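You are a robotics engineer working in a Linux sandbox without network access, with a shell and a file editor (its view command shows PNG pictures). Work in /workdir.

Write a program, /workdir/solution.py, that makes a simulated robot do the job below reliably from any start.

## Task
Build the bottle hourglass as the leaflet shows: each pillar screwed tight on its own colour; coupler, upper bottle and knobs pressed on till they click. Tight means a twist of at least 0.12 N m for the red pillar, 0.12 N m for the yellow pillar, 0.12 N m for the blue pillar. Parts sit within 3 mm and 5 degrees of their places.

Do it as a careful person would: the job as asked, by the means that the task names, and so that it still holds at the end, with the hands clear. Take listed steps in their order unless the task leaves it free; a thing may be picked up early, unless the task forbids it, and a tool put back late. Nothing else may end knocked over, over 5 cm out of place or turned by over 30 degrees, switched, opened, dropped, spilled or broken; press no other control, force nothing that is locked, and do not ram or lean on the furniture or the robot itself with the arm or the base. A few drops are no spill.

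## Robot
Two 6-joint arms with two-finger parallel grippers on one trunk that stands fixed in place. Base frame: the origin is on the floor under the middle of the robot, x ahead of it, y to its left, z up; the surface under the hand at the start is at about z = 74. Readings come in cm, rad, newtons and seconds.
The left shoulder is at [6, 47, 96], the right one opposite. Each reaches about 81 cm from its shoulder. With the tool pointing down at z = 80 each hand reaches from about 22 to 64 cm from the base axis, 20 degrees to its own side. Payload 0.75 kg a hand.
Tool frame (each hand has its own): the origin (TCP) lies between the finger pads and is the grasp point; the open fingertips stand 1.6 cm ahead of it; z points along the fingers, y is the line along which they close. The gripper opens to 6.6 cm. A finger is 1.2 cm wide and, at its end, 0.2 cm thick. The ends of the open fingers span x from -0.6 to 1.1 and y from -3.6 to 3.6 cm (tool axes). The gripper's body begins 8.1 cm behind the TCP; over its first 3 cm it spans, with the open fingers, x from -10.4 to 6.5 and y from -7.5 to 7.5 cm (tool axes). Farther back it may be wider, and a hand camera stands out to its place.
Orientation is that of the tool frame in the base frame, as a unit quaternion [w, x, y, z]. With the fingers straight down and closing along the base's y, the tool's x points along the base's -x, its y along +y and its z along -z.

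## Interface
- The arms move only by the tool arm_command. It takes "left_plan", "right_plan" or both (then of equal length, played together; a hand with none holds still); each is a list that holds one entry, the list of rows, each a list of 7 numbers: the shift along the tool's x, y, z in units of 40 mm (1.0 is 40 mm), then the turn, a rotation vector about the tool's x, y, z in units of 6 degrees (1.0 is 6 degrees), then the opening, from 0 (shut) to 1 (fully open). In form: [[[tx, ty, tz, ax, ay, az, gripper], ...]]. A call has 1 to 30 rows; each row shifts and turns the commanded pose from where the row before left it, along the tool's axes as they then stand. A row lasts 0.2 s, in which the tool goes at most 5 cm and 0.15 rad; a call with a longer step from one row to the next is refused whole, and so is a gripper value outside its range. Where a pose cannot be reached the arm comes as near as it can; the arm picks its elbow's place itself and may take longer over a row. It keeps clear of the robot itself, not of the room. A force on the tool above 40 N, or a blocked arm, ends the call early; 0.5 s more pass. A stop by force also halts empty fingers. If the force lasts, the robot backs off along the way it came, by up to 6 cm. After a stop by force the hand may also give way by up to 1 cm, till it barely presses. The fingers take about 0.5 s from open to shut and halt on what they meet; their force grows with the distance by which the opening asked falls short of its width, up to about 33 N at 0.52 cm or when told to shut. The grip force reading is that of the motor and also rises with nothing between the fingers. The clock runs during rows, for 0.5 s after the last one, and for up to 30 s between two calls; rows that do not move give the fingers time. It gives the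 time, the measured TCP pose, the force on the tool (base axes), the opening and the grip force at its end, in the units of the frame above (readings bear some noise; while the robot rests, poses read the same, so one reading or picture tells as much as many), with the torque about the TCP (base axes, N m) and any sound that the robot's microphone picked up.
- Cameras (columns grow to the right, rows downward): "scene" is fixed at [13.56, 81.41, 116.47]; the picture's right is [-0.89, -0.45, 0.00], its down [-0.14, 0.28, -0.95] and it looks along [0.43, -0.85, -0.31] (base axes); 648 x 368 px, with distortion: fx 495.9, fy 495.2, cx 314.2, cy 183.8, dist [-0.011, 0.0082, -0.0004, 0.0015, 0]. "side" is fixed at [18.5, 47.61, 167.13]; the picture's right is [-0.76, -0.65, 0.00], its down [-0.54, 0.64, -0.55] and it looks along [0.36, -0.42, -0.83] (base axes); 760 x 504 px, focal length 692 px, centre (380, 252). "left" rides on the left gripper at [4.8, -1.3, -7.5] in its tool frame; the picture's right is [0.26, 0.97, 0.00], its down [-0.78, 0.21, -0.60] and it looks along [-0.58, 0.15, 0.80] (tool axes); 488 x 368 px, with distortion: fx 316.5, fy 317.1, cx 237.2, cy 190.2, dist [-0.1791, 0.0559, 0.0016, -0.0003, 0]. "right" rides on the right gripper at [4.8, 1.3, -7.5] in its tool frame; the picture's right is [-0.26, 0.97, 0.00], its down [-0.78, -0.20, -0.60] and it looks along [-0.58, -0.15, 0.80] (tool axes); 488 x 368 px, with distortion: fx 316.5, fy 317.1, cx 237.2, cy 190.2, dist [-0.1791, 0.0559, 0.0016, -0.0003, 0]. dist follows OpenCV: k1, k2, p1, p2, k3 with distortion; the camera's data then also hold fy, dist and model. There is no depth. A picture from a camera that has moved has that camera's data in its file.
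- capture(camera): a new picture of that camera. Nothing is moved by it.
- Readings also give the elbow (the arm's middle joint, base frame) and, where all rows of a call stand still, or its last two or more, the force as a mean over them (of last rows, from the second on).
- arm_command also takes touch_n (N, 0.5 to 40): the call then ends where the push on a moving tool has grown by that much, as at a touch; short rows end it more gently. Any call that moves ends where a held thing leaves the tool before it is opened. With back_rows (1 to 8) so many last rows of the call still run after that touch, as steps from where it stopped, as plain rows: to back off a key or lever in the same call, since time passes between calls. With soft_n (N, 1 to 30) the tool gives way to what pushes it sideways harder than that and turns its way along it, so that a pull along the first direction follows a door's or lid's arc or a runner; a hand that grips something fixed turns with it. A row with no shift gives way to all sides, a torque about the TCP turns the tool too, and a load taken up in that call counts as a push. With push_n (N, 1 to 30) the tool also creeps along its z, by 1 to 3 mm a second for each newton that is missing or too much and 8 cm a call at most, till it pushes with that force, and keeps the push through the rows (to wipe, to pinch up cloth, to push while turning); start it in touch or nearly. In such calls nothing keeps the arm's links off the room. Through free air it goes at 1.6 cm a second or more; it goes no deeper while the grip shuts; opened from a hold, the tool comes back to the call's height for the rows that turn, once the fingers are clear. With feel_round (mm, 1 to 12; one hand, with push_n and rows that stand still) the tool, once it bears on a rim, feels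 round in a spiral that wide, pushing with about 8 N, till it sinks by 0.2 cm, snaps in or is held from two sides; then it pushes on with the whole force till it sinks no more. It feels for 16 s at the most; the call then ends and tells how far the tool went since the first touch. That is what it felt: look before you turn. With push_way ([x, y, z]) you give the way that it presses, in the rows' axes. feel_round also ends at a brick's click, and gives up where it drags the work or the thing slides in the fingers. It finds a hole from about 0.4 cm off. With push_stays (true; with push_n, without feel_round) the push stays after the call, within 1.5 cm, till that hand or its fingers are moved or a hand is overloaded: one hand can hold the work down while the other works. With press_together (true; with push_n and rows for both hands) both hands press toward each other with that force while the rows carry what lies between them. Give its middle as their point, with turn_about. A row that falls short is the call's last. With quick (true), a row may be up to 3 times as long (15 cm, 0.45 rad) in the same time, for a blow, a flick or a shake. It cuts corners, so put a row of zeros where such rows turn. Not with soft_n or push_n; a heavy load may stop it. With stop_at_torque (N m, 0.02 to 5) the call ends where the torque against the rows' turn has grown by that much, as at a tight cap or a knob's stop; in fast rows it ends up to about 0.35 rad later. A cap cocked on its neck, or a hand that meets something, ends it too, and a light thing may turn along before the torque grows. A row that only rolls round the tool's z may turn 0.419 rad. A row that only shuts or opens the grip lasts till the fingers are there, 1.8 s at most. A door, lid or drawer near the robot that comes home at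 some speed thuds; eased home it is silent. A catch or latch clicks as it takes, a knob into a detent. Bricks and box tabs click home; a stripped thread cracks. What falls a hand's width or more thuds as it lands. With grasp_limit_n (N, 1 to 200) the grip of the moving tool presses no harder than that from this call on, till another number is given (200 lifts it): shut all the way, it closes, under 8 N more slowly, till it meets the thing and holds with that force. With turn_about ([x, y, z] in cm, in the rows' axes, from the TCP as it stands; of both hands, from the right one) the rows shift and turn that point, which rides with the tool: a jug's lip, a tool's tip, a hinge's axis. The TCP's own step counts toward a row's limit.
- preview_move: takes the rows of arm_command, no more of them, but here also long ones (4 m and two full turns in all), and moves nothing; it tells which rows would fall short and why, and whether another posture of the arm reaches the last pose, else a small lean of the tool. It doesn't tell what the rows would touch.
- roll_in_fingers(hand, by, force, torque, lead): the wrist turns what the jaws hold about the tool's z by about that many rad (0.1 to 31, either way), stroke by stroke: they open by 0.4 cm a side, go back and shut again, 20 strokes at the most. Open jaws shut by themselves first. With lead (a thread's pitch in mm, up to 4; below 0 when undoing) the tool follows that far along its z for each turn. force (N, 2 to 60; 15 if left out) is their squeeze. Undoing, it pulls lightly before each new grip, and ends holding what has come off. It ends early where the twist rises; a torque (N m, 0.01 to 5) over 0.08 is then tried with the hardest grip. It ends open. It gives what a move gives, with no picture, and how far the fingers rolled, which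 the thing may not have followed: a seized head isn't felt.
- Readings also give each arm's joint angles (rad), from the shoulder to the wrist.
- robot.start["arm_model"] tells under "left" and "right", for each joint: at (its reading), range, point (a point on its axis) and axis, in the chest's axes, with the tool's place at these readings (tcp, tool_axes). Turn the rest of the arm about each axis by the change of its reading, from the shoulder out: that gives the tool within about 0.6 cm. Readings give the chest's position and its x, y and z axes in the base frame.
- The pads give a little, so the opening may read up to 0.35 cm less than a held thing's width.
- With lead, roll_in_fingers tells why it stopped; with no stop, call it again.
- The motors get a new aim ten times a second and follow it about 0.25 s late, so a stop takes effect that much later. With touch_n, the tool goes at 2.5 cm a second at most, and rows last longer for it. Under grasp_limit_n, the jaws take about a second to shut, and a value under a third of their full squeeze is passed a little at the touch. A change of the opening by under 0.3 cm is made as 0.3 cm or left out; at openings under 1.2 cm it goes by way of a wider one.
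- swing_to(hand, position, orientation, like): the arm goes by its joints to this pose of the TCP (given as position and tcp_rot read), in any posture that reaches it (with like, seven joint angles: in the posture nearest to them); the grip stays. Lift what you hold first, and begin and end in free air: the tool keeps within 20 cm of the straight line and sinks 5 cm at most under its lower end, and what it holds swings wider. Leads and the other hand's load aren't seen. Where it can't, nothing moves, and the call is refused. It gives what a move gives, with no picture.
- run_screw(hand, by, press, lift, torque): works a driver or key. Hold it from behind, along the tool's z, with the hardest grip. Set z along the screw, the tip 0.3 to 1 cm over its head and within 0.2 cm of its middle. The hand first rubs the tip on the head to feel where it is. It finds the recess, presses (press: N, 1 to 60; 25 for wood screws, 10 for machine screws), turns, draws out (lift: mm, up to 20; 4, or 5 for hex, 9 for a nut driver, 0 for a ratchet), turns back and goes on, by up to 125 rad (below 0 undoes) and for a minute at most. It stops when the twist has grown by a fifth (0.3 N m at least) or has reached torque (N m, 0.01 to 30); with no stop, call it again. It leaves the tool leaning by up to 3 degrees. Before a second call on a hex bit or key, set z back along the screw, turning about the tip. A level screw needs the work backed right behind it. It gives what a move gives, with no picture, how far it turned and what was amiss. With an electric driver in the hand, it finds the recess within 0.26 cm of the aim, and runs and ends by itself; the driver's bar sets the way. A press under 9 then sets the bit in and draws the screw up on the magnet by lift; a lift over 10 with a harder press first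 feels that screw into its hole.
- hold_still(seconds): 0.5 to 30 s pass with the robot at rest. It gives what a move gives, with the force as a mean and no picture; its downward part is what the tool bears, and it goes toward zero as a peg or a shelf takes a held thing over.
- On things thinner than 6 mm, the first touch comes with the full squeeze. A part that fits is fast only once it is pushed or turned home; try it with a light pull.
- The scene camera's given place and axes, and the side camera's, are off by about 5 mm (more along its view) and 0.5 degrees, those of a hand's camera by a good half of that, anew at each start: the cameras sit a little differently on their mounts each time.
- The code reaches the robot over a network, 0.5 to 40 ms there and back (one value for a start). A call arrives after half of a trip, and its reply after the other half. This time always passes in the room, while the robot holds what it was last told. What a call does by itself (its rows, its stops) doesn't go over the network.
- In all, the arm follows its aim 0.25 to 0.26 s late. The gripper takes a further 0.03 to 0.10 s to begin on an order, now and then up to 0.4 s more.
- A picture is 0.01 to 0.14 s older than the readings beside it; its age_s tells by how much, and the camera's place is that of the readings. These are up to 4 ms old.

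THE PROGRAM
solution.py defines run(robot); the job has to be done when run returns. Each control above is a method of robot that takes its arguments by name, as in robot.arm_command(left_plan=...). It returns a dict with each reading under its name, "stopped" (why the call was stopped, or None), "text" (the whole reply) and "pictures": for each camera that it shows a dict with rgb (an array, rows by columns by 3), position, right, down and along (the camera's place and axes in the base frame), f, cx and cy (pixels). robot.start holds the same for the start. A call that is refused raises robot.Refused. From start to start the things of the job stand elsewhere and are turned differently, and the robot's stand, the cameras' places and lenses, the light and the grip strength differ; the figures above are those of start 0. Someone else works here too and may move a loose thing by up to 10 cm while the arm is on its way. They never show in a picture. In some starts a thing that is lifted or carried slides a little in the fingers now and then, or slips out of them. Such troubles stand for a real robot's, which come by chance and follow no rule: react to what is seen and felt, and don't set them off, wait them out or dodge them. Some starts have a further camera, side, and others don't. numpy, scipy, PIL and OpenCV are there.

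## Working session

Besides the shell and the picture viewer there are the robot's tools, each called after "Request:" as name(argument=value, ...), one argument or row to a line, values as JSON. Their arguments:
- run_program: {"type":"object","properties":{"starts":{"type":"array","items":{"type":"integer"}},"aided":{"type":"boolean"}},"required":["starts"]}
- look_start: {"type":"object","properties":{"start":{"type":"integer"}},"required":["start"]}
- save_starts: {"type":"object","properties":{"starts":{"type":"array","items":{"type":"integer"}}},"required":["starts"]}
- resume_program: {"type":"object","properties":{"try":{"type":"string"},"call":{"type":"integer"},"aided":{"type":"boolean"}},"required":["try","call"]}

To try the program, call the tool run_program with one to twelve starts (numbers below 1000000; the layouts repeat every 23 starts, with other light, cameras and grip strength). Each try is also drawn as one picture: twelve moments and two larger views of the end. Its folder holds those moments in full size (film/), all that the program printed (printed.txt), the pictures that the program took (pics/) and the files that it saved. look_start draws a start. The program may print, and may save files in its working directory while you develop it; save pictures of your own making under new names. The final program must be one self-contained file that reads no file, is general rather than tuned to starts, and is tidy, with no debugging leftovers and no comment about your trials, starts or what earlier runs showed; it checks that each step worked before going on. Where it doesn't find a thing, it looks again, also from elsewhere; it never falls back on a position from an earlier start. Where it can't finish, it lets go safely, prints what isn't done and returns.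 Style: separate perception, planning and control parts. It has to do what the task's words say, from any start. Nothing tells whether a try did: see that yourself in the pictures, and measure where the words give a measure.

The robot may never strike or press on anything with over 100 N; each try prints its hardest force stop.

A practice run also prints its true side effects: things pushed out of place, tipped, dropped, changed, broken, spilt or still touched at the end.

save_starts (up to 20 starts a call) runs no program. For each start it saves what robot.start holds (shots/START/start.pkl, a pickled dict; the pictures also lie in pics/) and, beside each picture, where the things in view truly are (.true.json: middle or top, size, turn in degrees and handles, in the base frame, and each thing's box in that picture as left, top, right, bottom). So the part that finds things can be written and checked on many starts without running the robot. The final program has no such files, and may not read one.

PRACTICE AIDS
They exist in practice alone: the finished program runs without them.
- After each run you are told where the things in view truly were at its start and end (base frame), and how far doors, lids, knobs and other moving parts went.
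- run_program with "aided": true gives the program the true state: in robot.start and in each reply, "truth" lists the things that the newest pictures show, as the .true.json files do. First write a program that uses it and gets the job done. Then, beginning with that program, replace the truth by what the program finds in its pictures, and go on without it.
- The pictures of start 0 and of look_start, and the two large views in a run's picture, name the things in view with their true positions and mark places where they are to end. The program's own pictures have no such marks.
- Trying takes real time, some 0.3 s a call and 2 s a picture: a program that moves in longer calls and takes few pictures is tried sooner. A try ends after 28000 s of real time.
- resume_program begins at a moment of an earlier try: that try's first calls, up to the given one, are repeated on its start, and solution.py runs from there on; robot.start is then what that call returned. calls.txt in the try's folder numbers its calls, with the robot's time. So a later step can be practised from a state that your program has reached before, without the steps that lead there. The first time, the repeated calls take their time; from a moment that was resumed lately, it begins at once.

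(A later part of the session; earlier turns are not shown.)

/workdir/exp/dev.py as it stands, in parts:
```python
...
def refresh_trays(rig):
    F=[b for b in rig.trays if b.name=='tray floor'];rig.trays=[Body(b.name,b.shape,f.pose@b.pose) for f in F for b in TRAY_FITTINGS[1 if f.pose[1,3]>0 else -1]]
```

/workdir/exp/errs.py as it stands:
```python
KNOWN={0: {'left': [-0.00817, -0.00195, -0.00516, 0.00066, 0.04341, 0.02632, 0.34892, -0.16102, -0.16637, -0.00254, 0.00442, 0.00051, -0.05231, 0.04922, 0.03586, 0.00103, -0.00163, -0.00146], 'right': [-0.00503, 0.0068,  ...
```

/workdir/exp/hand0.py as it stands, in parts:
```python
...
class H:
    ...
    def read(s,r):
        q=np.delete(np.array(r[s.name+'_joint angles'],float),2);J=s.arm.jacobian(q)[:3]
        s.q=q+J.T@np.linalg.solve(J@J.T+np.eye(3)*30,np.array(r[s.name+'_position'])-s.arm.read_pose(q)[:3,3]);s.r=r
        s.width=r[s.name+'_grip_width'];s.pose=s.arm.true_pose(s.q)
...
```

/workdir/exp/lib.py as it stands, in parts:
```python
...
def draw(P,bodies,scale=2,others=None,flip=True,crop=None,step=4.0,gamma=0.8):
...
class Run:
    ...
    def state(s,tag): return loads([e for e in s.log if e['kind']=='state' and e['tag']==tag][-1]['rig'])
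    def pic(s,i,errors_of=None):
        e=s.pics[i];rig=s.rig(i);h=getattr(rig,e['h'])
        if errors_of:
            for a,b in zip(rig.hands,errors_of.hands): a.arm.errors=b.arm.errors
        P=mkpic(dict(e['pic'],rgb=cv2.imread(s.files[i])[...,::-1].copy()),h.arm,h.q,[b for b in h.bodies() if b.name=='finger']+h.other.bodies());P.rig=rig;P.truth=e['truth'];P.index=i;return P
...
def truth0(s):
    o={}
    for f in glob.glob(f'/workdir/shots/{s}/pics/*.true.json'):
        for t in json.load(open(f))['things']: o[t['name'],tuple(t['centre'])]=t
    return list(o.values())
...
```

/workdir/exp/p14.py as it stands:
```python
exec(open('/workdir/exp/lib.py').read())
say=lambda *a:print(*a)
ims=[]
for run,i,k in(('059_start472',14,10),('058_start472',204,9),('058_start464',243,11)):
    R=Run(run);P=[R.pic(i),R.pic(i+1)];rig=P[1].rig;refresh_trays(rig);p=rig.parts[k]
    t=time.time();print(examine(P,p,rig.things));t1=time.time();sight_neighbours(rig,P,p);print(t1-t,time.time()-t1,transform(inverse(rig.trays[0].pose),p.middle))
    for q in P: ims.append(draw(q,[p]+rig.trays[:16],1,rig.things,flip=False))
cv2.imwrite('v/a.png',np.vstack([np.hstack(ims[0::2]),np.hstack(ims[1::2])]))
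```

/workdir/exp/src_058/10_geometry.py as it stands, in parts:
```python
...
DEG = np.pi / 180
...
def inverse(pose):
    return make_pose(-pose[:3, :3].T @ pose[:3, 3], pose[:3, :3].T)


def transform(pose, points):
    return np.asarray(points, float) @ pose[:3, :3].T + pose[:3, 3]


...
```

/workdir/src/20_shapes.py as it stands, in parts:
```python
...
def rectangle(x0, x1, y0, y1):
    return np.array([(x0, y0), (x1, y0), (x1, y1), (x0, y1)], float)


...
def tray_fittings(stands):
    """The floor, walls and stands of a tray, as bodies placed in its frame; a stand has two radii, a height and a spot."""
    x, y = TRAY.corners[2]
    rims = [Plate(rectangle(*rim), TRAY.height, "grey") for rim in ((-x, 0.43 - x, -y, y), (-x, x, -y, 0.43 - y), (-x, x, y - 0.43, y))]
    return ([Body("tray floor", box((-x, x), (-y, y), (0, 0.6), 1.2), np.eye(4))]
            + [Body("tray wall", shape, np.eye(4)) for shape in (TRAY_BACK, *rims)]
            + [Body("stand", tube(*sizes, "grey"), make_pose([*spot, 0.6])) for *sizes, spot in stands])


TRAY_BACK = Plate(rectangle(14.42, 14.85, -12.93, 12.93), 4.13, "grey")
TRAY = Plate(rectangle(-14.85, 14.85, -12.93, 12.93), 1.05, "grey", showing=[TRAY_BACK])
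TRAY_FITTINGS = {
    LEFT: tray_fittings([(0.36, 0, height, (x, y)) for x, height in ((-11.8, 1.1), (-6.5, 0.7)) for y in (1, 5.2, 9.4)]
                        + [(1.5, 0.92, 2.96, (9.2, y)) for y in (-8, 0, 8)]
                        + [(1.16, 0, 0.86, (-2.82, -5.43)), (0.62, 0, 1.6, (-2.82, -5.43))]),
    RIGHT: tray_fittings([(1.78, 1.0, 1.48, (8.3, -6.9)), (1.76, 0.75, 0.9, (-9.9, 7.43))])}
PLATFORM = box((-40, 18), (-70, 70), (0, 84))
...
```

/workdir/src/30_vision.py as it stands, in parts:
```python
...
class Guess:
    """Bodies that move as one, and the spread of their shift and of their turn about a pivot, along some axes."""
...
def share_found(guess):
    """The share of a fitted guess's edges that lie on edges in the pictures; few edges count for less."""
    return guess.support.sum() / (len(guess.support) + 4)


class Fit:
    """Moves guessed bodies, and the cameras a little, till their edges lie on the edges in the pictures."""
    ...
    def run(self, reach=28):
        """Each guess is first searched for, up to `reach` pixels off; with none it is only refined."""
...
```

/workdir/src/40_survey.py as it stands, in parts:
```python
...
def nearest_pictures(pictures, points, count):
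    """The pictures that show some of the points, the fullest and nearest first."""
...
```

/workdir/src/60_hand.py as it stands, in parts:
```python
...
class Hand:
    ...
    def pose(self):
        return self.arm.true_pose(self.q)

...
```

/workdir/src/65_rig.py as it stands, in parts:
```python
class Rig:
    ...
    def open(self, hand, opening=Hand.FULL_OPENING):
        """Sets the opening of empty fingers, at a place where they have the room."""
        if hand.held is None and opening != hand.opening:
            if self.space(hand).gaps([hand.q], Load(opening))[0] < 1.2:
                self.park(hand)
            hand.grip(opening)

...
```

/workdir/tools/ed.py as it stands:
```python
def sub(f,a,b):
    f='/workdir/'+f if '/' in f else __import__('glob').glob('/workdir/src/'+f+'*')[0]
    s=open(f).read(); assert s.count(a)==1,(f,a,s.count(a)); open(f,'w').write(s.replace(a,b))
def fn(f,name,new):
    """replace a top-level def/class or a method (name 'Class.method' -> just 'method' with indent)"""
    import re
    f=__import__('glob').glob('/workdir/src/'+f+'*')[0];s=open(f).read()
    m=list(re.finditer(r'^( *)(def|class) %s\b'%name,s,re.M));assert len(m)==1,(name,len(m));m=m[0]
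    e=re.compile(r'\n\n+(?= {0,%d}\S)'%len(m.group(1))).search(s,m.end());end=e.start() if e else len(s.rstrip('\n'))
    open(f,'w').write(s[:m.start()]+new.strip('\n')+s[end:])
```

View /workdir/v/a.png

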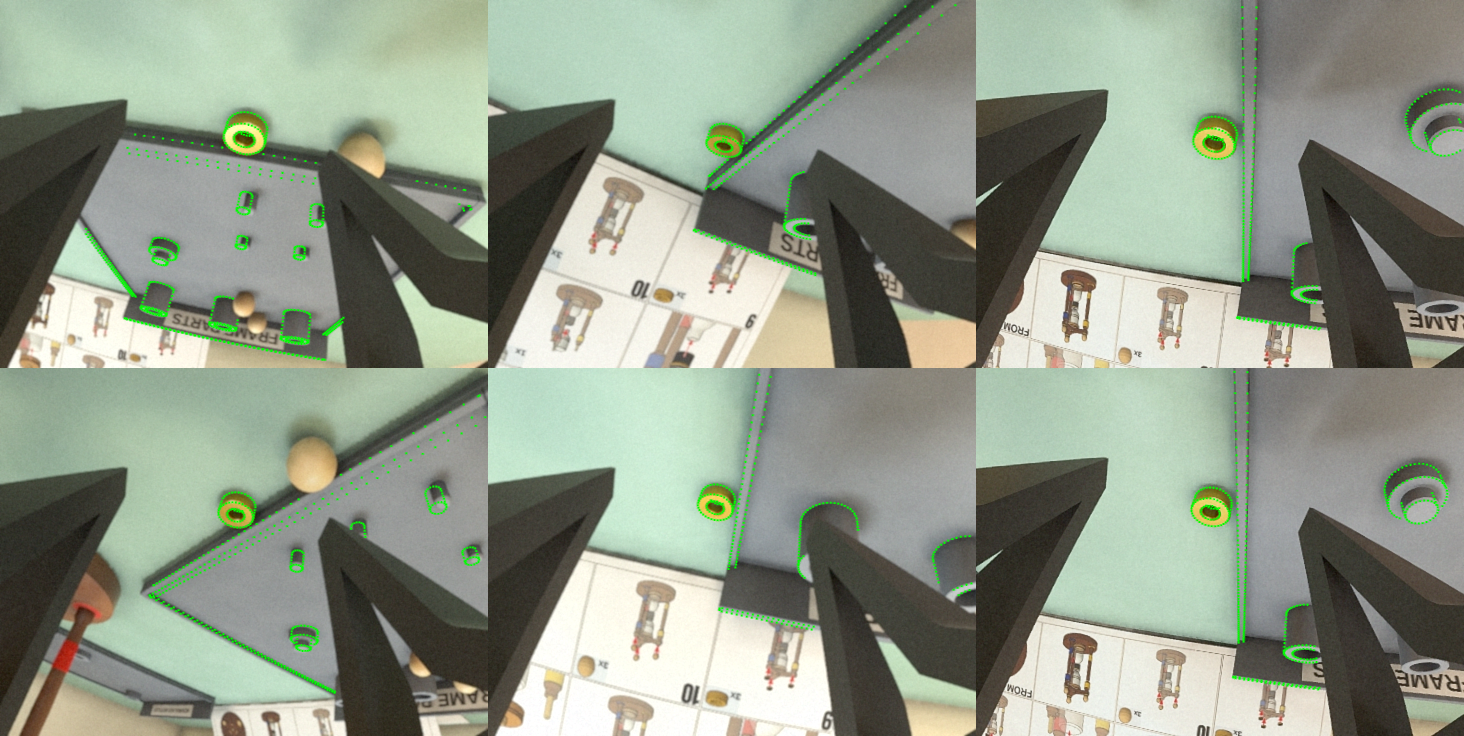

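```bash
cd /workdir; cat exp/lib.py | head -90; cat exp/p11.py; ls runs | tail -30; grep -i -A6 '"tray' shots/0/pics/*scene*.true.json | head -40
```

```text
import glob,pickle,sys,json,os,time
for _f in sorted(glob.glob('/workdir/src/[0-8]*.py'))+['/workdir/exp/dev.py']: exec(compile(open(_f).read(),_f,'exec'))
sys.path.insert(0,'/workdir/tools'); from mont import mont
def load_start(s): return pickle.load(open(f'/workdir/shots/{s}/start.pkl','rb'))
def proj(pic,Pc):
    x=Pc[...,0]/Pc[...,2];y=Pc[...,1]/Pc[...,2];k1,k2,p1,p2,_=pic.get('dist',np.zeros(5));r=x*x+y*y;f=1+k1*r+k2*r*r
    return np.stack([pic['f']*(x*f+2*p1*x*y+p2*(r+2*x*x))+pic['cx'],pic.get('fy',pic['f'])*(y*f+p1*(r+2*y*y)+2*p2*x*y)+pic['cy']],-1)
def plane(P,o,ex,ey,xr,yr,ppc,step=1,gamma=0.65):
    xs=np.arange(xr[0],xr[1],1/ppc);ys=np.arange(yr[1],yr[0],-1/ppc);uv=P.project(o+xs[None,:,None]*ex+ys[:,None,None]*ey).astype(np.float32)
    im=cv2.remap(np.ascontiguousarray(P.raw[...,::-1]),uv[...,0],uv[...,1],cv2.INTER_CUBIC);im=(255*(im/255.)**gamma).astype(np.uint8);ov=im.copy()
    for x in np.arange(np.ceil(xr[0]/step)*step,xr[1],step):
        u=int(round((x-xr[0])*ppc));cv2.line(ov,(u,0),(u,2000),(255,255,0),1);cv2.putText(im,'%g'%x,(u+2,12),0,0.35,(0,0,255),1)
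    for y in np.arange(np.ceil(yr[0]/step)*step,yr[1],step):
        u=int(round((yr[1]-y)*ppc));cv2.line(ov,(0,u),(2000,u),(255,255,0),1);cv2.putText(im,'%g'%y,(2,u-2),0,0.35,(0,0,255),1)
    return cv2.addWeighted(im,0.8,ov,0.2,0)
exec(open('/workdir/exp/errs.py').read())
def arms(s):
    st=load_start(s);A={h:ArmModel(h,st) for h in('left','right')}
    for h in A: A[h].errors=np.array(KNOWN[s][h])
    return A
def mkpic(data,arm,q,rb=()):
    P=Picture(data,arm,q,list(rb));P.raw=data['rgb'];return P
def pic004(name,A):
    p=json.load(open(f'/workdir/runs/004_start0/pics/{name}.json'));p['rgb']=cv2.imread(f'/workdir/runs/004_start0/pics/{name}.png')[...,::-1].copy()
    a=A[name.split('_')[1]];C=camera_pose(p);q=min(a.readings_for(C@inverse(a.mount)),key=lambda q:abs(q[3])+0.3*abs(q[5]))
    return mkpic(p,a,q)
def draw(P,bodies,scale=2,others=None,flip=True,crop=None,step=4.0,gamma=0.8):
    im=cv2.resize((255*(np.clip(P.raw,0,255)/255.)**gamma).astype(np.uint8)[...,::-1],None,fx=scale,fy=scale,interpolation=cv2.INTER_CUBIC)
    for b in bodies:
        if isinstance(b.shape,Convex): continue
        e=P.edges(b,bodies if others is None else others,step)
        for u in P.project(e.points): cv2.circle(im,tuple(np.round(((u+0.5)*scale-0.5)*8).astype(int).tolist()),int(3+1.5*scale),(0,255,0),-1,cv2.LINE_AA,3)
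    if crop is not None:
        c=np.round(P.project(crop[0])*scale).astype(int);h=int(crop[1]*scale*P.focal[0]/np.linalg.norm(crop[0]-P.camera[:3,3]))
        im=cv2.getRectSubPix(im,(2*h,2*h),tuple(c.astype(float)))
        if len(crop)>2: im=cv2.resize(im,(crop[2],crop[2]),interpolation=cv2.INTER_AREA)
    return np.ascontiguousarray(im[::-1,::-1]) if flip and P.camera[2,1]>0 else im
def log(run): return pickle.load(open(f'/workdir/runs/{run}/log.pkl','rb'))
class Run:
    def __init__(s,name):
        s.name=name=os.path.basename(glob.glob('/workdir/runs/'+name)[-1]);s.log=read_log(name);s.pics=[e for e in s.log if e['kind']=='pic'];s.start=int(name.split('start')[1])
        s.files=[f for f in sorted(glob.glob(f'/workdir/runs/{name}/pics/*.png'),key=lambda f:int(os.path.basename(f).split('_')[0])) if not os.path.basename(f).startswith('000_') and 'scene' not in f and 'side' not in f][-len(s.pics):]
    def rig(s,i): return loads(s.pics[i]['rig'])
    def state(s,tag): return loads([e for e in s.log if e['kind']=='state' and e['tag']==tag][-1]['rig'])
    def pic(s,i,errors_of=None):
        e=s.pics[i];rig=s.rig(i);h=getattr(rig,e['h'])
        if errors_of:
            for a,b in zip(rig.hands,errors_of.hands): a.arm.errors=b.arm.errors
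        P=mkpic(dict(e['pic'],rgb=cv2.imread(s.files[i])[...,::-1].copy()),h.arm,h.q,[b for b in h.bodies() if b.name=='finger']+h.other.bodies());P.rig=rig;P.truth=e['truth'];P.index=i;return P
    def says(s):
        for e in s.log:
            if e['kind']=='say': print('%6.1f'%e['t'],e['text'])
def truth0(s):
    o={}
    for f in glob.glob(f'/workdir/shots/{s}/pics/*.true.json'):
        for t in json.load(open(f))['things']: o[t['name'],tuple(t['centre'])]=t
    return list(o.values())
def align(R,rig=None):
    """true base -> calibrated frame, from the foot at start"""
    rig=rig or R.state('end');f=tr(truth0(R.start%23),'foot');p=rig.calibration.places[0]
    d=wrapped(p[2]-(f[2]+90)*DEG)
    y=np.mean([-h.arm.side*h.arm.errors[0]+h.arm.errors[11] for h in rig.hands])
    return make_pose([*p[:2],0],about_z(0.5*d))@make_pose([-f[0][0],-f[0][1],0])
SURVEYS=['024_start0','024_start8']+['025_start%d'%s for s in (26,28,37,39,40,19,21,1,2,11)]
def call_of(run,t):
    import re
    L=[l for l in open(f'/workdir/runs/{run}/calls.txt')]
    return L
def limiting(space,q,load):
    g=[(float(Space(space.arm,[b]).gaps([q],load,False)[0]),b.name) for b in space.bodies]+[(float(Space(space.arm,ROOM[1:]).gaps([q],load)[0]),'table')]
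    g=min(g);return '%s %.1f'%(g[1][:10],g[0])
import os; os.environ['OMP_NUM_THREADS']='1'; os.environ['OPENBLAS_NUM_THREADS']='1'
exec(open('/workdir/exp/lib.py').read())
cv2.setNumThreads(1)
from multiprocessing import Pool
def job(d):
    R=Run(os.path.basename(d));t=[e for e in R.log if e['kind']=='state' and e['tag']=='surveyed'][0]['t'];S=R.state('surveyed')
    hs=[p['h'][0] for p in R.pics if p['t']<=t];k=''.join(hs).index('rl')+1;o=[]
    for h in S.hands:
        P=[R.pic(i) for i in range(k,len(hs)) if hs[i]==h.name[0]][:9];side=h.arm.side
        for p in P: p.arm.cast=np.ones(3,np.float32)
        sc=[]
        for _, spot, rotation in sweep(P, TRAY, [about_z(a * DEG) for a in range(-21, 22, 3)], [(46, 62), sorted((8 * side, 40 * side))], 0.5)[:3]:
            tray = Body("tray", TRAY, resting(TRAY, rotation, spot, TABLE))
            sc.append([settle(P, tray, [S.foot], [0.5, 0.5, 0.03, 0.002, 0.002, 0.05]) for _ in range(2)][-1])
        o.append(np.array(sc))
    return R.name[-3:],o
with Pool(2) as P:
    for n,o in P.imap(job,sorted(glob.glob('/workdir/runs/05[78]*'))): print(n,*o,end=' | ')
055_start106
055_start107
056_start115
056_start117
056_start118
056_start119
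056_start123
056_start127
056_start134
056_start136
057_start231
057_start235
057_start236
057_start237
057_start246
057_start247
057_start248
057_start250
057_start252
058_start460
058_start462
058_start464
058_start465
058_start466
058_start471
058_start472
058_start473
058_start474
058_start476
059_start472
```

```bash
cd /workdir; cat src/40_survey.py src/65_rig.py
```

```text
LIKELY, SURE = 0.42, 0.57


def resting(shape, rotation, spot, floor):
    """The pose of a shape that rests on a floor with its middle over a spot."""
    middle = rotation[:, 2] * shape.height / 2
    return make_pose([spot[0] - middle[0], spot[1] - middle[1], floor - (shape.points @ rotation[2]).min()], rotation)


def floor_under(spot, things):
    on_tray = any(np.all(np.abs(transform(inverse(body.pose), [*spot[:2], TABLE])[:2]) < TRAY.corners[2])
                  for body in things if body.name == "tray floor")
    return TRAY_FLOOR if on_tray else TABLE


def nearest_pictures(pictures, points, count):
    """The pictures that show some of the points, the fullest and nearest first."""
    def worth(picture):
        share = sample(picture.free_view(), picture.project(points)[None], cv2.INTER_NEAREST).mean()
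        return share / np.linalg.norm(picture.camera[:3, 3] - points.mean(0)) ** 2

    return [picture for picture in sorted(pictures, key=worth, reverse=True)[:count] if worth(picture) > 0]


def sweep(pictures, shape, rotations, area, step=0.25, tile=8.0):
    """Tries a resting shape all over an area; gives the best score, spot and rotation of each patch."""
    if not rotations:
        return []
    ticks = np.arange(step / 2, tile, step) - tile / 2
    shifts = np.stack(np.meshgrid(ticks, ticks), axis=-1).reshape(-1, 2)
    found = []
    for centre in itertools.product(*[np.arange(low + tile / 2, high + tile / 2, tile) for low, high in area]):
        corners = at_height(centre + circle(max(tile / 2, shape.radius), 8), TRAY_FLOOR + shape.height / 2)
        chosen = nearest_pictures(pictures, corners, 3)
        scores = np.zeros((len(rotations), len(shifts)))
        for score, rotation in zip(scores, rotations):
            body, counts = Body("trial", shape, resting(shape, rotation, centre, TABLE + 0.3 * (shape is not TRAY))), 20
            for picture in chosen:
                edges = picture.outline(body, 5)
                edges = edges.where(np.linspace(0, len(edges.points) - 1, 40).astype(int))
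                pixels, normals = picture.trace(edges)
                slopes = picture.project(edges.points + np.eye(2, 3)[:, None]) - pixels
                spots = pixels[:, None] + shifts @ slopes.transpose(1, 0, 2)
                free = sample(picture.free_view(), spots, cv2.INTER_NEAREST)
                score += np.sum(picture.fits(edges, normals, spots) * free, axis=0)
                counts = counts + free.sum(0)
            score /= counts
        best = scores.max(0).reshape(len(ticks), -1).astype(np.float32)
        for k in np.flatnonzero((best == cv2.dilate(best, np.ones((7, 7)))) & (best > 0.15)):
            found.append((best.flat[k], centre + shifts[k], rotations[scores[:, k].argmax()]))
    return sorted(found, key=lambda trial: -trial[0])


def settle(pictures, body, things, spread, reach=6):
    """Fits a body to the pictures that show it best, and gives the share of its edges found."""
    chosen = [copy.copy(picture) for picture in nearest_pictures(pictures, transform(body.pose, body.shape.points[::3]), 4)]
    guess = Guess([body], np.array(spread))
    Fit(chosen, [guess], things).run(reach)
    return share_found(guess)


def overlaps(body, things):
    """Whether a body takes up the room of any of the things; it may stand in the stands."""
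    for other in things:
        if other.name == "stand":
            continue
        for a, b in ((body, other), (other, body)):
            points = transform(inverse(b.pose) @ a.pose, a.shape.points)
            inside = b.shape.distance(points)
            if isinstance(b.shape, Lathe) and b.shape.height < 4:
                inside = np.maximum(np.hypot(*points[:, :2].T) - b.shape.radius,
                                    np.abs(points[:, 2] - b.shape.height / 2) - b.shape.height / 2)
            if inside.min() < -0.15 and np.mean(inside < 0.1) > 0.1 or np.linalg.norm(a.middle - b.middle) < 0.8:
                return True
    return False


def standing_turns(shape):
    return [about_z(angle * DEG) for angle in range(0, 360 // shape.symmetry, 8)]


def lying_turns(shape):
    """The ways in which a turned part can lie; the lower cup tips over its peg onto its rim."""
    count, tilt = 12 if shape.height < 4 else 3 * int(shape.height) + 6, 23 if shape is LOWER_CUP else 90
    return [about_z(k * 2 * np.pi / count) @ about_y(tilt * DEG) for k in range(count) if isinstance(shape, Lathe)]


def candidates(pictures, shape, rotations, area, things, count):
    """The likeliest resting bodies of a shape that are not among the things, each with its score."""
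    found, stilts = [], 0.9 * (shape is YOKE)
    for _, spot, rotation in sweep(pictures, shape, rotations, area):
        body = Body("", shape, resting(shape, rotation, spot, floor_under(spot, things) + stilts))
        if len(found) < count and not overlaps(body, things + [other for _, other in found]):
            found.append((settle(pictures, body, things, [0.4, 0.4, 0.03 + stilts, 0.005, 0.005, 0.07]), body))
    return [(score, body) for score, body in found if not overlaps(body, things)]


def find_tray(pictures, side, things):
    """The fittings of the tray on one side, or none if the pictures do not show it."""
    turns = [about_z(angle * DEG) for angle in range(-21, 22, 3)]
    best = SURE, None
    for _, spot, rotation in sweep(pictures, TRAY, turns, [(46, 62), sorted((8 * side, 40 * side))], 0.5)[:3]:
        tray = Body("tray", TRAY, resting(TRAY, rotation, spot, TABLE))
        score = [settle(pictures, tray, things, [0.5, 0.5, 0.03, 0.002, 0.002, 0.05]) for _ in range(2)][-1]
        best = max(best, (score, tray.pose), key=lambda trial: trial[0])
    return [] if best[1] is None else [Body(b.name, b.shape, best[1] @ b.pose) for b in TRAY_FITTINGS[side]]


def colour_cast(pictures, floor):
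    """A camera's gains for red, green and blue, from the grey floor of a tray."""
    points = transform(floor.pose, floor.shape.points)
    colours = np.vstack([sample(picture.rgb, picture.project(points)[None])[0, picture.shows(points)] + 1 for picture in pictures])
    return np.median(colours / colours[:, 1:2], axis=0)


def find_parts(pictures, parts, area, things):
    """Gives parts the poses that together explain the pictures best; those not found get None."""
    choices = []
    for shape in dict.fromkeys(part.shape for part in parts):
        alike = [part for part in parts if part.shape is shape]
        found = candidates(pictures, shape, standing_turns(shape), area, things, 2 * len(alike) + 2)
        if sum(score > SURE for score, _ in found) < len(alike):
            found += candidates(pictures, shape, lying_turns(shape), area, things, len(alike) + 2)
        found = [(score - LIKELY, body) for score, body in found if score > LIKELY]
        choices.append((alike, list(itertools.combinations(found + [(0, None)] * len(alike), len(alike)))))
    plans = [(0, [])]
    clash = functools.cache(lambda a, b: a is not None and b is not None and overlaps(a, [b]))
    for _, options in choices:
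        plans = [(total + sum(score for score, _ in option), bodies + [body for _, body in option])
                 for total, bodies in plans for option in options]
        plans = [plan for plan in plans if not any(clash(*pair) for pair in itertools.combinations(plan[1], 2))]
        plans = sorted(plans, key=lambda plan: -plan[0])[:60]
    for part, body in zip([part for alike, _ in choices for part in alike], plans[0][1]):
        part.pose = None if body is None else body.pose


def axis_by_hole(pictures, knob, things):
    """The knob's axis for which the pictures best show a dark spot at its hole; it is the longer the darker that is."""
    axes = unit(np.random.default_rng(0).normal(size=(900, 3)))
    mouths, darkness = knob.middle - axes * KNOB.height / 2, np.zeros(len(axes))
    for picture in pictures:
        facing = np.sum(unit(mouths - picture.camera[:3, 3]) * axes, axis=1)
        seen = (facing > 0.35) & picture.shows(mouths, opaque(things))
        if seen.any():
            brightness = np.log(sample(cv2.blur(picture.rgb.sum(2), (3, 3)), picture.project(mouths)[None])[0] + 20)
            darkness += seen * facing * (np.median(brightness[seen]) - brightness - 0.45)
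    return unit(np.exp(10 * (darkness - darkness.max())) @ axes) * max(darkness.max(), 0.01)


def examine(pictures, part, things):
    """Fits a loose part to close pictures, trying a small one every way up; gives the share of its edges found."""
    shape, floor, cameras = part.shape, floor_under(part.middle, things), 1.7 * Fit.CAMERA_SPREAD
    others = [body for body in things if body is not part]
    Fit(pictures, [Guess([part], np.array([0.5, 0.5, 0.15, 0.05, 0.05, 0.05]))], others, cameras).run()
    turns, axis = [np.eye(3), about_y(np.pi), *lying_turns(shape)] * (shape in (KNOB, COLLAR, COUPLER, LOWER_CUP)), np.zeros(3)
    if shape is KNOB:
        axis = axis_by_hole(pictures, part, others)
        turns += [aligning(UP, unit(unit(axis) + rise * UP)) for rise in (0, 0.3, -0.3)]
    poses = [part.pose] + [resting(shape, rotation, part.middle, floor) for rotation in turns]
    trials = [Guess([Body(part.name, shape, pose)], np.array([0.2, 0.2, 0.1, 0.15, 0.15, 0.15])) for pose in poses]
    for guess in trials:
        copies = [copy.copy(picture) for picture in pictures]
        for reach in (6, 1):
            Fit(copies, [guess], others).run(reach)
    best = max(trials, key=lambda guess: np.sum(guess.support - 0.45) + 10 * axis @ guess.bodies[0].pose[:3, 2])
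    part.pose = best.bodies[0].pose
    if tilt_of(part.pose) < (15 if shape is KNOB else 4) * DEG:
        part.pose = turned_about(part.pose, part.middle, aligning(part.pose[:3, 2], UP))
    return share_found(best)


class Rig:
    """Both hands, and what is known of the things round them.

    The frame is the foot with all that is on it; loose are the pillars and knobs that are not yet tight or clicked.
    """

    UNSEEN = Body("all that may stand on the table", box((18, 100), (-80, 80), (0, 99)), np.eye(4))

    def __init__(self, robot):
        self.left, self.right = self.hands = [Hand(robot, name, robot.start) for name in ("left", "right")]
        self.left.other, self.right.other = self.right, self.left
        self.calibration = Calibration([hand.arm for hand in self.hands])
        self.foot, self.setbacks = Body("foot", FOOT), 0
        self.parts = leaflet(self.foot)
        self.frame, self.trays, self.unseen = [self.foot], [], [self.UNSEEN]
        self.loose = {part for part in self.parts if part.shape in (KNOB, *PILLARS.values())}

    @property
    def things(self):
        return [body for body in [self.foot, *self.trays, *self.parts] if body.pose is not None]

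    def hand_for(self, part):
        return self.left if part.side == LEFT else self.right

    def space(self, hand, without=(), alone=False):
        things = [body for body in self.things if body is not hand.held and body not in without]
        things += [Body("cage", CAGE, self.foot.pose)] * (len(self.frame) > 2)
        return Space(hand.arm, ROOM + self.unseen + things + ([] if alone else hand.other.bodies()), 0.25 * min(self.setbacks, 3))

    def travel(self, hand, q, beyond=(), first=True):
        """Swings a hand through free air to a posture.

        If it has the first right, the other one makes way, also for the postures beyond.
        """
        if first and Space(hand.arm, hand.other.bodies()).gaps([q, *beyond], hand.load, False).min() < Space.FAR:
            self.park(hand.other)
        route = self.space(hand).route(hand.goal, q, hand.load)
        if route is None and first:
            self.park(hand.other)
            route = self.space(hand).route(hand.goal, q, hand.load)
        if route is None:
            raise NoWay(f"there is no free way for the {hand.name} hand")
        hand.swing(route)

    def park(self, hand):
        spot = np.array([30, 33 * hand.arm.side, 108])
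        q = hand.arm.nearest_posture(make_pose(spot, leaning(heading(spot - hand.arm.shoulder), 70 * DEG)), np.zeros(6))
        hand.withdraw()
        if np.abs(q - hand.goal).max() > 0.1:
            self.travel(hand, q, first=False)

    def open(self, hand, opening=Hand.FULL_OPENING):
        """Sets the opening of empty fingers, at a place where they have the room."""
        if hand.held is None and opening != hand.opening:
            if self.space(hand).gaps([hand.q], Load(opening))[0] < 1.2:
                self.park(hand)
            hand.grip(opening)

    def view(self, hand, target, distance, swerve=0, elevation=60, roll=0):
        """A picture of a place, or None if the hand cannot take it so."""
        self.open(hand)
        q = nearest_view(self.space(hand, alone=True), np.array(target, float), distance, swerve, elevation, roll, hand.load)
        if q is None:
            return None
        try:
            self.travel(hand, q)
        except NoWay:
            return None
        return hand.shoot()

    def move_frame(self, foot_pose):
        motion = foot_pose @ np.linalg.inv(self.foot.pose)
        for body in self.frame:
            body.pose = motion @ body.pose
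```

```bash
cd /workdir; cat > exp/p15.py <<'E'
import os; os.environ['OMP_NUM_THREADS']='1'; os.environ['OPENBLAS_NUM_THREADS']='1'
exec(open('/workdir/exp/lib.py').read())
cv2.setNumThreads(1)
print(set(t['name'] for t in truth0(0)))
from multiprocessing import Pool
def job(d):
    R=Run(os.path.basename(d));t=[e for e in R.log if e['kind']=='state' and e['tag']=='surveyed'][0]['t'];S=R.state('surveyed');refresh_trays(S)
    hs=[p['h'][0] for p in R.pics if p['t']<=t];k=''.join(hs).index('rl')+1;o=[]
    for h in S.hands:
        P=[R.pic(i) for i in range(k,len(hs)) if hs[i]==h.name[0]][:9];side=h.arm.side
        T=[b for b in S.trays if b.pose[1,3]*side>0]
        st=[b for b in T if b.name=='stand'];W=[b for b in T if b.name=='tray wall'];T0=T[0].pose.copy()
        G=[Guess(st+[T[0]],np.array([0.5,0.5,0.01,1e-4,1e-4,0.02]),T0[:3,3],T0[:3,:3])]+[Guess([w],np.array([0.5,1e-3,0.01,1e-4,1e-4,0.02] if i<2 else [1e-3,0.5,0.01,1e-4,1e-4,0.02]),T0[:3,3],T0[:3,:3]) for i,w in enumerate(W)]
        for r in (12,4): Fit(P,G,S.things,np.array([0.03]*3+[0.05*DEG]*3)).run(r)
        o.append('%s st %.2f: '%(h.name[0],share_found(G[0]))+' '.join('%+.2f(%.1f)'%((inverse(T[0].pose)@w.pose)[0 if i<2 else 1,3],share_found(G[i+1])) for i,w in enumerate(W)))
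    return R.name[-3:],o
with Pool(2) as P:
    for n,o in P.imap(job,sorted(glob.glob('/workdir/runs/058*'))): print(n,int(n)%23,*o,sep=' | ')
E
time python exp/p15.py
```

```text
{'empty mini bottle', 'three-armed yoke', 'sand-filled mini bottle', 'hourglass foot', 'neck coupler', 'blue pillar', 'red pillar', 'yellow pillar', 'ball knob', 'cork cup', 'brass collar'}
460 | 0 | l st 0.84: -0.44(0.6) -0.42(0.6) +0.16(0.9) -0.14(0.6) | r st 0.67: -0.62(0.7) -0.57(0.6) +0.06(0.8) +0.00(1.0)
462 | 2 | l st 0.84: -0.56(0.7) -0.45(0.7) +0.25(0.8) -0.20(0.6) | r st 0.57: -1.00(0.7) -0.89(0.7) +0.60(0.7) +0.29(0.9)
464 | 4 | l st 0.88: -0.64(0.8) -0.39(0.8) +0.22(0.9) +0.06(0.9) | r st 0.68: -0.70(0.7) -0.84(0.7) +0.15(0.7) +0.15(0.9)
465 | 5 | l st 0.87: -0.61(0.8) -0.41(0.8) -0.11(0.9) +0.05(0.9) | r st 0.75: -0.60(0.7) -0.82(0.7) +0.07(0.7) +0.44(0.7)
466 | 6 | l st 0.88: -0.15(0.8) -0.41(0.7) +0.21(0.9) +0.06(0.8) | r st 0.71: -0.83(0.8) -0.86(0.8) +0.23(1.0) +0.17(0.9)
471 | 11 | l st 0.85: -0.56(0.7) -0.42(0.7) +0.18(0.9) -0.13(0.6) | r st 0.77: -0.47(0.7) -0.88(0.7) +0.11(0.9) +0.05(0.8)
472 | 12 | l st 0.83: -0.38(0.6) -0.45(0.6) +0.20(0.9) -0.16(0.6) | r st 0.67: -0.53(0.8) -0.54(0.8) +0.04(0.9) -0.06(0.9)
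473 | 13 | l st 0.86: -0.59(0.7) -0.41(0.7) +0.25(0.9) +0.03(0.9) | r st 0.72: -0.58(0.6) -0.83(0.7) +0.35(0.5) +0.09(0.8)
474 | 14 | l st 0.83: -0.54(0.7) -0.45(0.7) +0.19(0.9) -0.01(0.6) | r st 0.85: -0.58(0.8) -0.81(0.8) +0.02(0.9) +0.12(0.8)
476 | 16 | l st 0.86: -0.59(0.7) -0.42(0.7) +0.21(0.9) +0.07(0.8) | r st 0.67: -0.13(0.9) -0.50(0.7) +0.02(0.8) +0.11(0.9)
real	0m43.008s
user	1m23.504s
sys	0m0.367s
```

```bash
cd /workdir; python - <<'E'
exec(open('/workdir/tools/ed.py').read())
sub('20','((-11.8, 1.1), (-6.5, 0.7)) for y in (1, 5.2, 9.4)]','((-11.35, 1.1), (-6.05, 0.7)) for y in (0.9, 5.1, 9.3)]')
sub('20','(9.2, y)) for y in (-8, 0, 8)]','(9.65, y)) for y in (-8.1, -0.1, 7.9)]')
sub('20','(1.16, 0, 0.86, (-2.82, -5.43)), (0.62, 0, 1.6, (-2.82, -5.43))','(1.16, 0, 0.86, (-2.37, -5.5)), (0.62, 0, 1.6, (-2.37, -5.5))')
sub('20','(1.78, 1.0, 1.48, (8.3, -6.9)), (1.76, 0.75, 0.9, (-9.9, 7.43))','(1.78, 1.0, 1.48, (9.0, -7.0)), (1.76, 0.75, 0.9, (-9.2, 7.3))')
E
grep -n "def refresh_trays" -A12 exp/dev.py; time python exp/p15.py; python exp/p14.py
```

```text
131:def refresh_trays(rig):
132-    F=[b for b in rig.trays if b.name=='tray floor'];rig.trays=[Body(b.name,b.shape,f.pose@b.pose) for f in F for b in TRAY_FITTINGS[1 if f.pose[1,3]>0 else -1]]
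{'ball knob', 'empty mini bottle', 'sand-filled mini bottle', 'brass collar', 'blue pillar', 'hourglass foot', 'neck coupler', 'cork cup', 'yellow pillar', 'red pillar', 'three-armed yoke'}
460 | 0 | l st 0.83: +0.01(0.6) +0.03(0.7) +0.06(0.9) -0.25(0.6) | r st 0.70: +0.03(0.7) +0.06(0.6) -0.03(0.8) -0.08(1.0)
462 | 2 | l st 0.83: -0.11(0.7) -0.00(0.7) +0.15(0.8) -0.29(0.6) | r st 0.57: -0.28(0.7) -0.18(0.7) +0.48(0.7) +0.16(0.9)
464 | 4 | l st 0.88: -0.19(0.8) +0.06(0.8) +0.12(0.9) -0.05(0.9) | r st 0.68: -0.00(0.7) -0.13(0.7) +0.03(0.7) +0.03(0.9)
465 | 5 | l st 0.87: -0.16(0.8) +0.04(0.8) -0.21(0.9) -0.06(0.9) | r st 0.76: +0.10(0.7) -0.12(0.7) -0.04(0.7) +0.33(0.7)
466 | 6 | l st 0.88: +0.30(0.8) +0.04(0.8) +0.11(0.9) -0.04(0.8) | r st 0.71: -0.13(0.8) -0.15(0.8) +0.10(0.9) +0.04(0.9)
471 | 11 | l st 0.85: -0.12(0.7) +0.03(0.7) +0.08(0.9) -0.23(0.6) | r st 0.77: +0.14(0.8) -0.02(0.7) -0.05(0.9) -0.12(0.8)
472 | 12 | l st 0.83: +0.08(0.6) -0.00(0.6) +0.10(0.9) -0.25(0.6) | r st 0.69: +0.15(0.8) +0.09(0.8) -0.07(0.8) -0.16(0.9)
473 | 13 | l st 0.86: -0.14(0.7) +0.04(0.7) +0.15(0.9) -0.06(0.9) | r st 0.73: +0.11(0.6) -0.12(0.7) +0.23(0.5) -0.02(0.8)
474 | 14 | l st 0.83: -0.09(0.7) -0.00(0.7) +0.09(0.9) -0.12(0.6) | r st 0.89: +0.12(0.8) -0.15(0.8) -0.09(0.9) -0.01(0.8)
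476 | 16 | l st 0.85: -0.14(0.7) +0.02(0.7) +0.11(0.9) -0.03(0.8) | r st 0.78: +0.44(0.9) -0.09(0.7) -0.02(0.8) +0.34(0.9)
0.802428771270422
neighbours [('tray f', 1055, 0.51, array([-0.35, -0.07, -0.24])), ('knob o', 86, 0.78, array([-0.24,  0.05,  0.08]))]
1.8044073581695557 0.7716639041900635 [-16.5    0.86   0.85]
0.7691231191562262
neighbours [('tray f', 432, 0.68, array([-0.76,  0.29,  0.05]))]
1.9010753631591797 0.6539936065673828 [  9.82 -14.17   0.46]
0.7920421440261948
neighbours [('tray f', 637, 0.58, array([-0.06,  0.42, -0.01]))]
1.846181869506836 0.6461458206176758 [ -0.41 -14.33   0.5 ]
real	0m42.717s
user	1m23.272s
sys	0m0.310s
```

View /workdir/v/a.png

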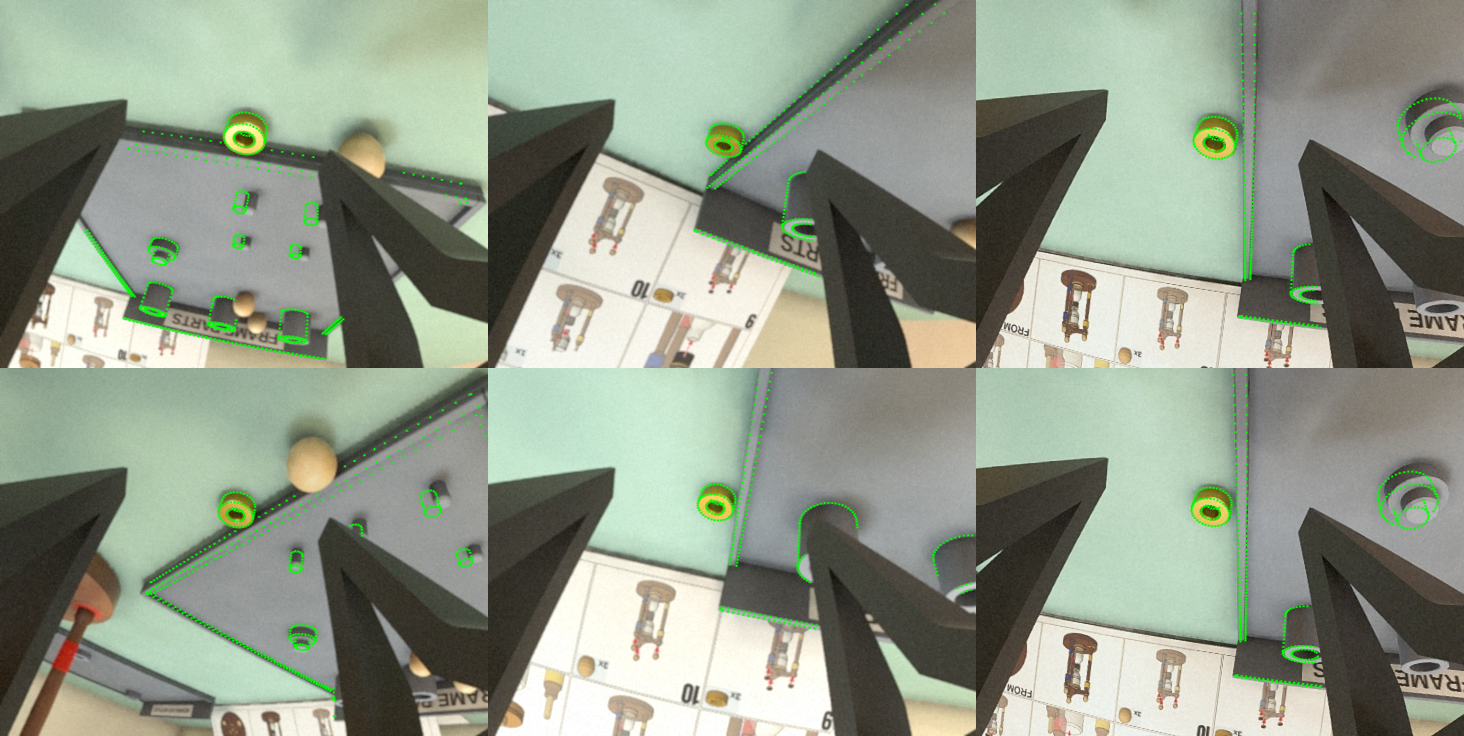

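```bash
cd /workdir; cat > exp/p16.py <<'E'
exec(open('/workdir/exp/lib.py').read())
R=Run('058_start464');t=[e for e in R.log if e['kind']=='state' and e['tag']=='surveyed'][0]['t'];S=R.state('surveyed');refresh_trays(S)
hs=[p['h'][0] for p in R.pics if p['t']<=t];k=''.join(hs).index('rl')+1
h=S.left;P=[R.pic(i) for i in range(k,len(hs)) if hs[i]=='l'][:9]
T=[b for b in S.trays if b.pose[1,3]>0];st=[b for b in T if b.name=='stand'];T0=T[0].pose.copy()
G=[Guess(st+[T[0]]+[b for b in T if b.name=='tray wall'],np.array([0.5,0.5,0.01,1e-4,1e-4,0.02]),T0[:3,3],T0[:3,:3])]
for r in (12,4): Fit(P,G,S.things,np.array([0.03]*3+[0.05*DEG]*3)).run(r)
print(share_found(G[0]),(T[0].pose-T0)[:3,3])
T0=T[0].pose
ims=[]
for spot,z in (((-13,3),1.05),((12,2),4.13)):
    Q=nearest_pictures(P,transform(T0,np.array([[*spot,z]])),2)
    for p in Q:
        print(transform(inverse(T0),p.camera[:3,3]))
        ims.append(draw(p,T[:17],4,S.things,flip=True,crop=(transform(T0,np.array([*spot,z])),6,600)))
cv2.imwrite('v/a.png',np.vstack([np.hstack(ims[:2]),np.hstack(ims[2:])]))
E
python exp/p16.py
```

```text
0.8563466448359874 [-0.57  0.48 -0.01]
[-26.71   8.06  38.6 ]
[-23.35  15.47  39.07]
[-23.67  10.57  35.76]
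[-20.36  17.28  37.24]
```

View /workdir/v/a.png

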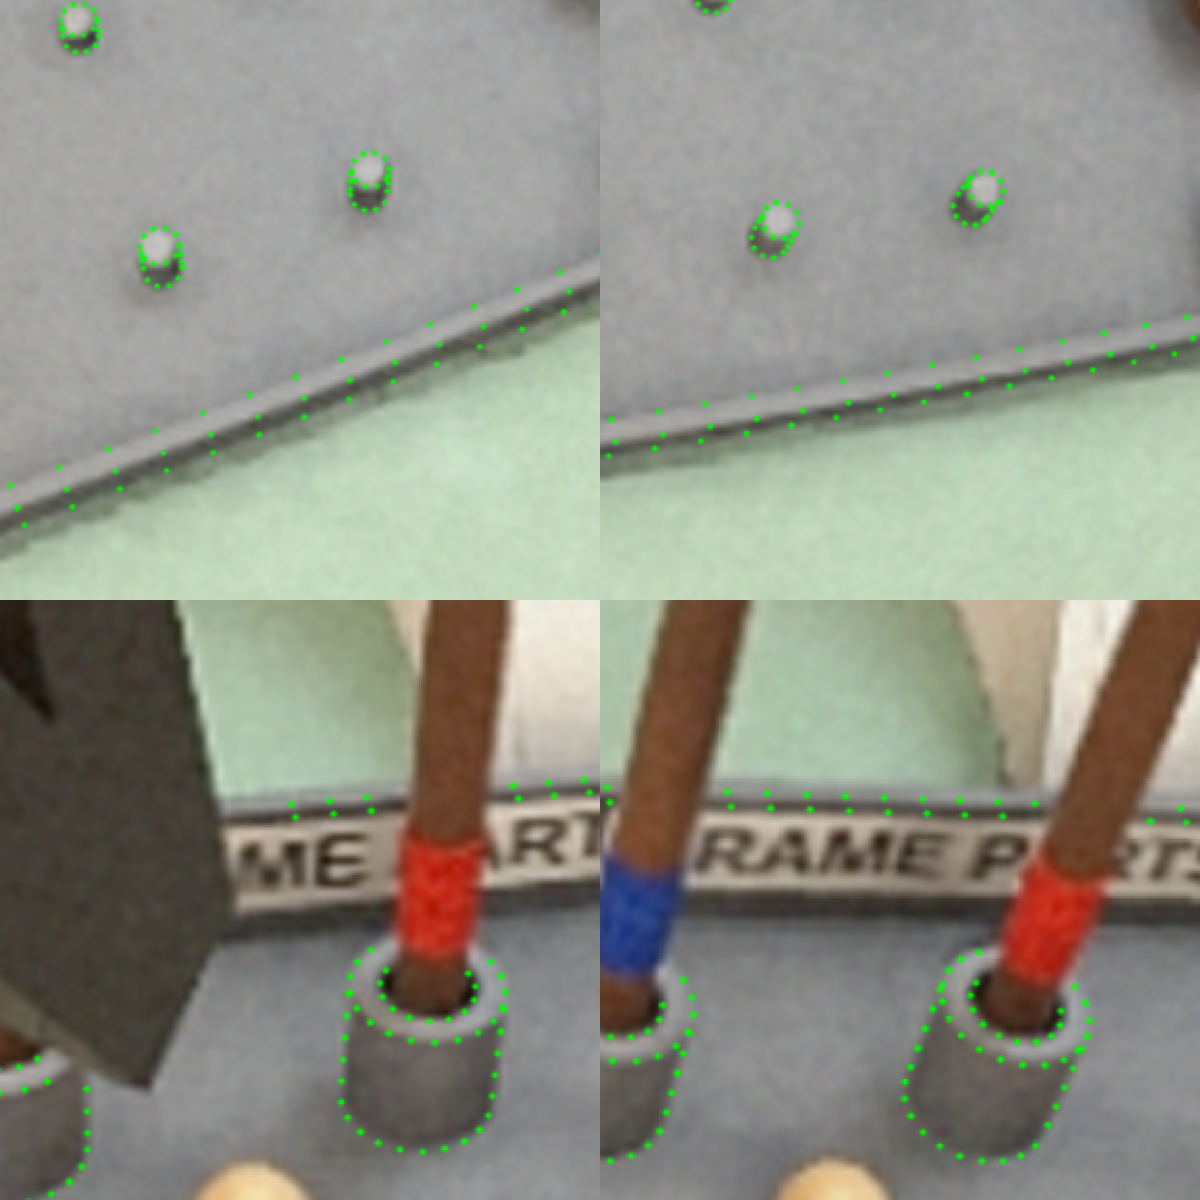

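```bash
cd /workdir; python - <<'E'
exec(open('/workdir/tools/ed.py').read())
sub('20','((-11.35, 1.1), (-6.05, 0.7))','((-11.57, 1.1), (-6.27, 0.7))')
sub('20','(9.65, y))','(9.43, y))')
sub('20','(1.16, 0, 0.86, (-2.37, -5.5)), (0.62, 0, 1.6, (-2.37, -5.5))','(1.16, 0, 0.86, (-2.6, -5.5)), (0.62, 0, 1.6, (-2.6, -5.5))')
sub('20','(9.0, -7.0)), (1.76, 0.75, 0.9, (-9.2, 7.3))','(8.8, -7.0)), (1.76, 0.75, 0.9, (-9.4, 7.3))')
sub('20','rectangle(14.42, 14.85, -12.93, 12.93)','rectangle(14.65, 15.08, -12.9, 12.9)')
sub('20','rectangle(-14.85, 14.85, -12.93, 12.93)','rectangle(-15.08, 15.08, -12.9, 12.9)')
E
python exp/p14.py; cp v/a.png v/b.png; python exp/p11.py
```

```text
0.802428771270422
neighbours [('tray f', 1067, 0.56, array([-0.46,  0.19, -0.09])), ('knob o', 86, 0.8, array([-0.22,  0.02,  0.06]))]
1.7763285636901855 0.791210412979126 [-16.39   0.58   0.68]
0.7699941745397589
neighbours [('tray f', 433, 0.61, array([-0.49,  0.38, -0.07]))]
1.7754037380218506 0.6124639511108398 [  9.56 -14.26   0.63]
0.7938358714960755
neighbours [('tray f', 634, 0.61, array([-0.06,  0.41,  0.08]))]
1.8504226207733154 0.6327712535858154 [ -0.41 -14.32   0.44]
231 [0.73 0.74 0.35] [0.82 0.51 0.47] | 235 [0.75 0.74 0.48] [0.76 0.69 0.78] | 236 [0.74 0.55 0.38] [0.9 0.6 0.9] | 237 [0.68 0.48 0.32] [0.74 0.51 0.35] | 246 [0.68 0.68 0.36] [0.76 0.39 0.76] | 247 [0.73 0.48 0.74] [0.77 0.46 0.69] | 248 [0.67 0.43 0.65] [0.91 0.49 0.51] | 250 [0.8  0.54 0.45] [0.79 0.44 0.41] | 252 [0.75 0.55 0.75] [0.79 0.46 0.78] | 460 [0.7  0.42 0.32] [0.69 0.72 0.44] | 462 [0.82 0.73 0.45] [0.82 0.57 0.54] | 464 [0.76 0.43 0.5 ] [0.76 0.76 0.5 ] | 465 [0.75 0.77 0.48] [0.75 0.79 0.34] | 466 [0.8  0.49 0.41] [0.89 0.61 0.86] | 471 [0.72 0.73 0.46] [0.76 0.49 0.41] | 472 [0.71 0.74 0.43] [0.79 0.6  0.46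] | 473 [0.73 0.49 0.38] [0.71 0.71 0.38] | 474 [0.77 0.76 0.47] [0.83 0.5  0.47] | 476 [0.71 0.7  0.65] [0.83 0.78 0.46] | 
```

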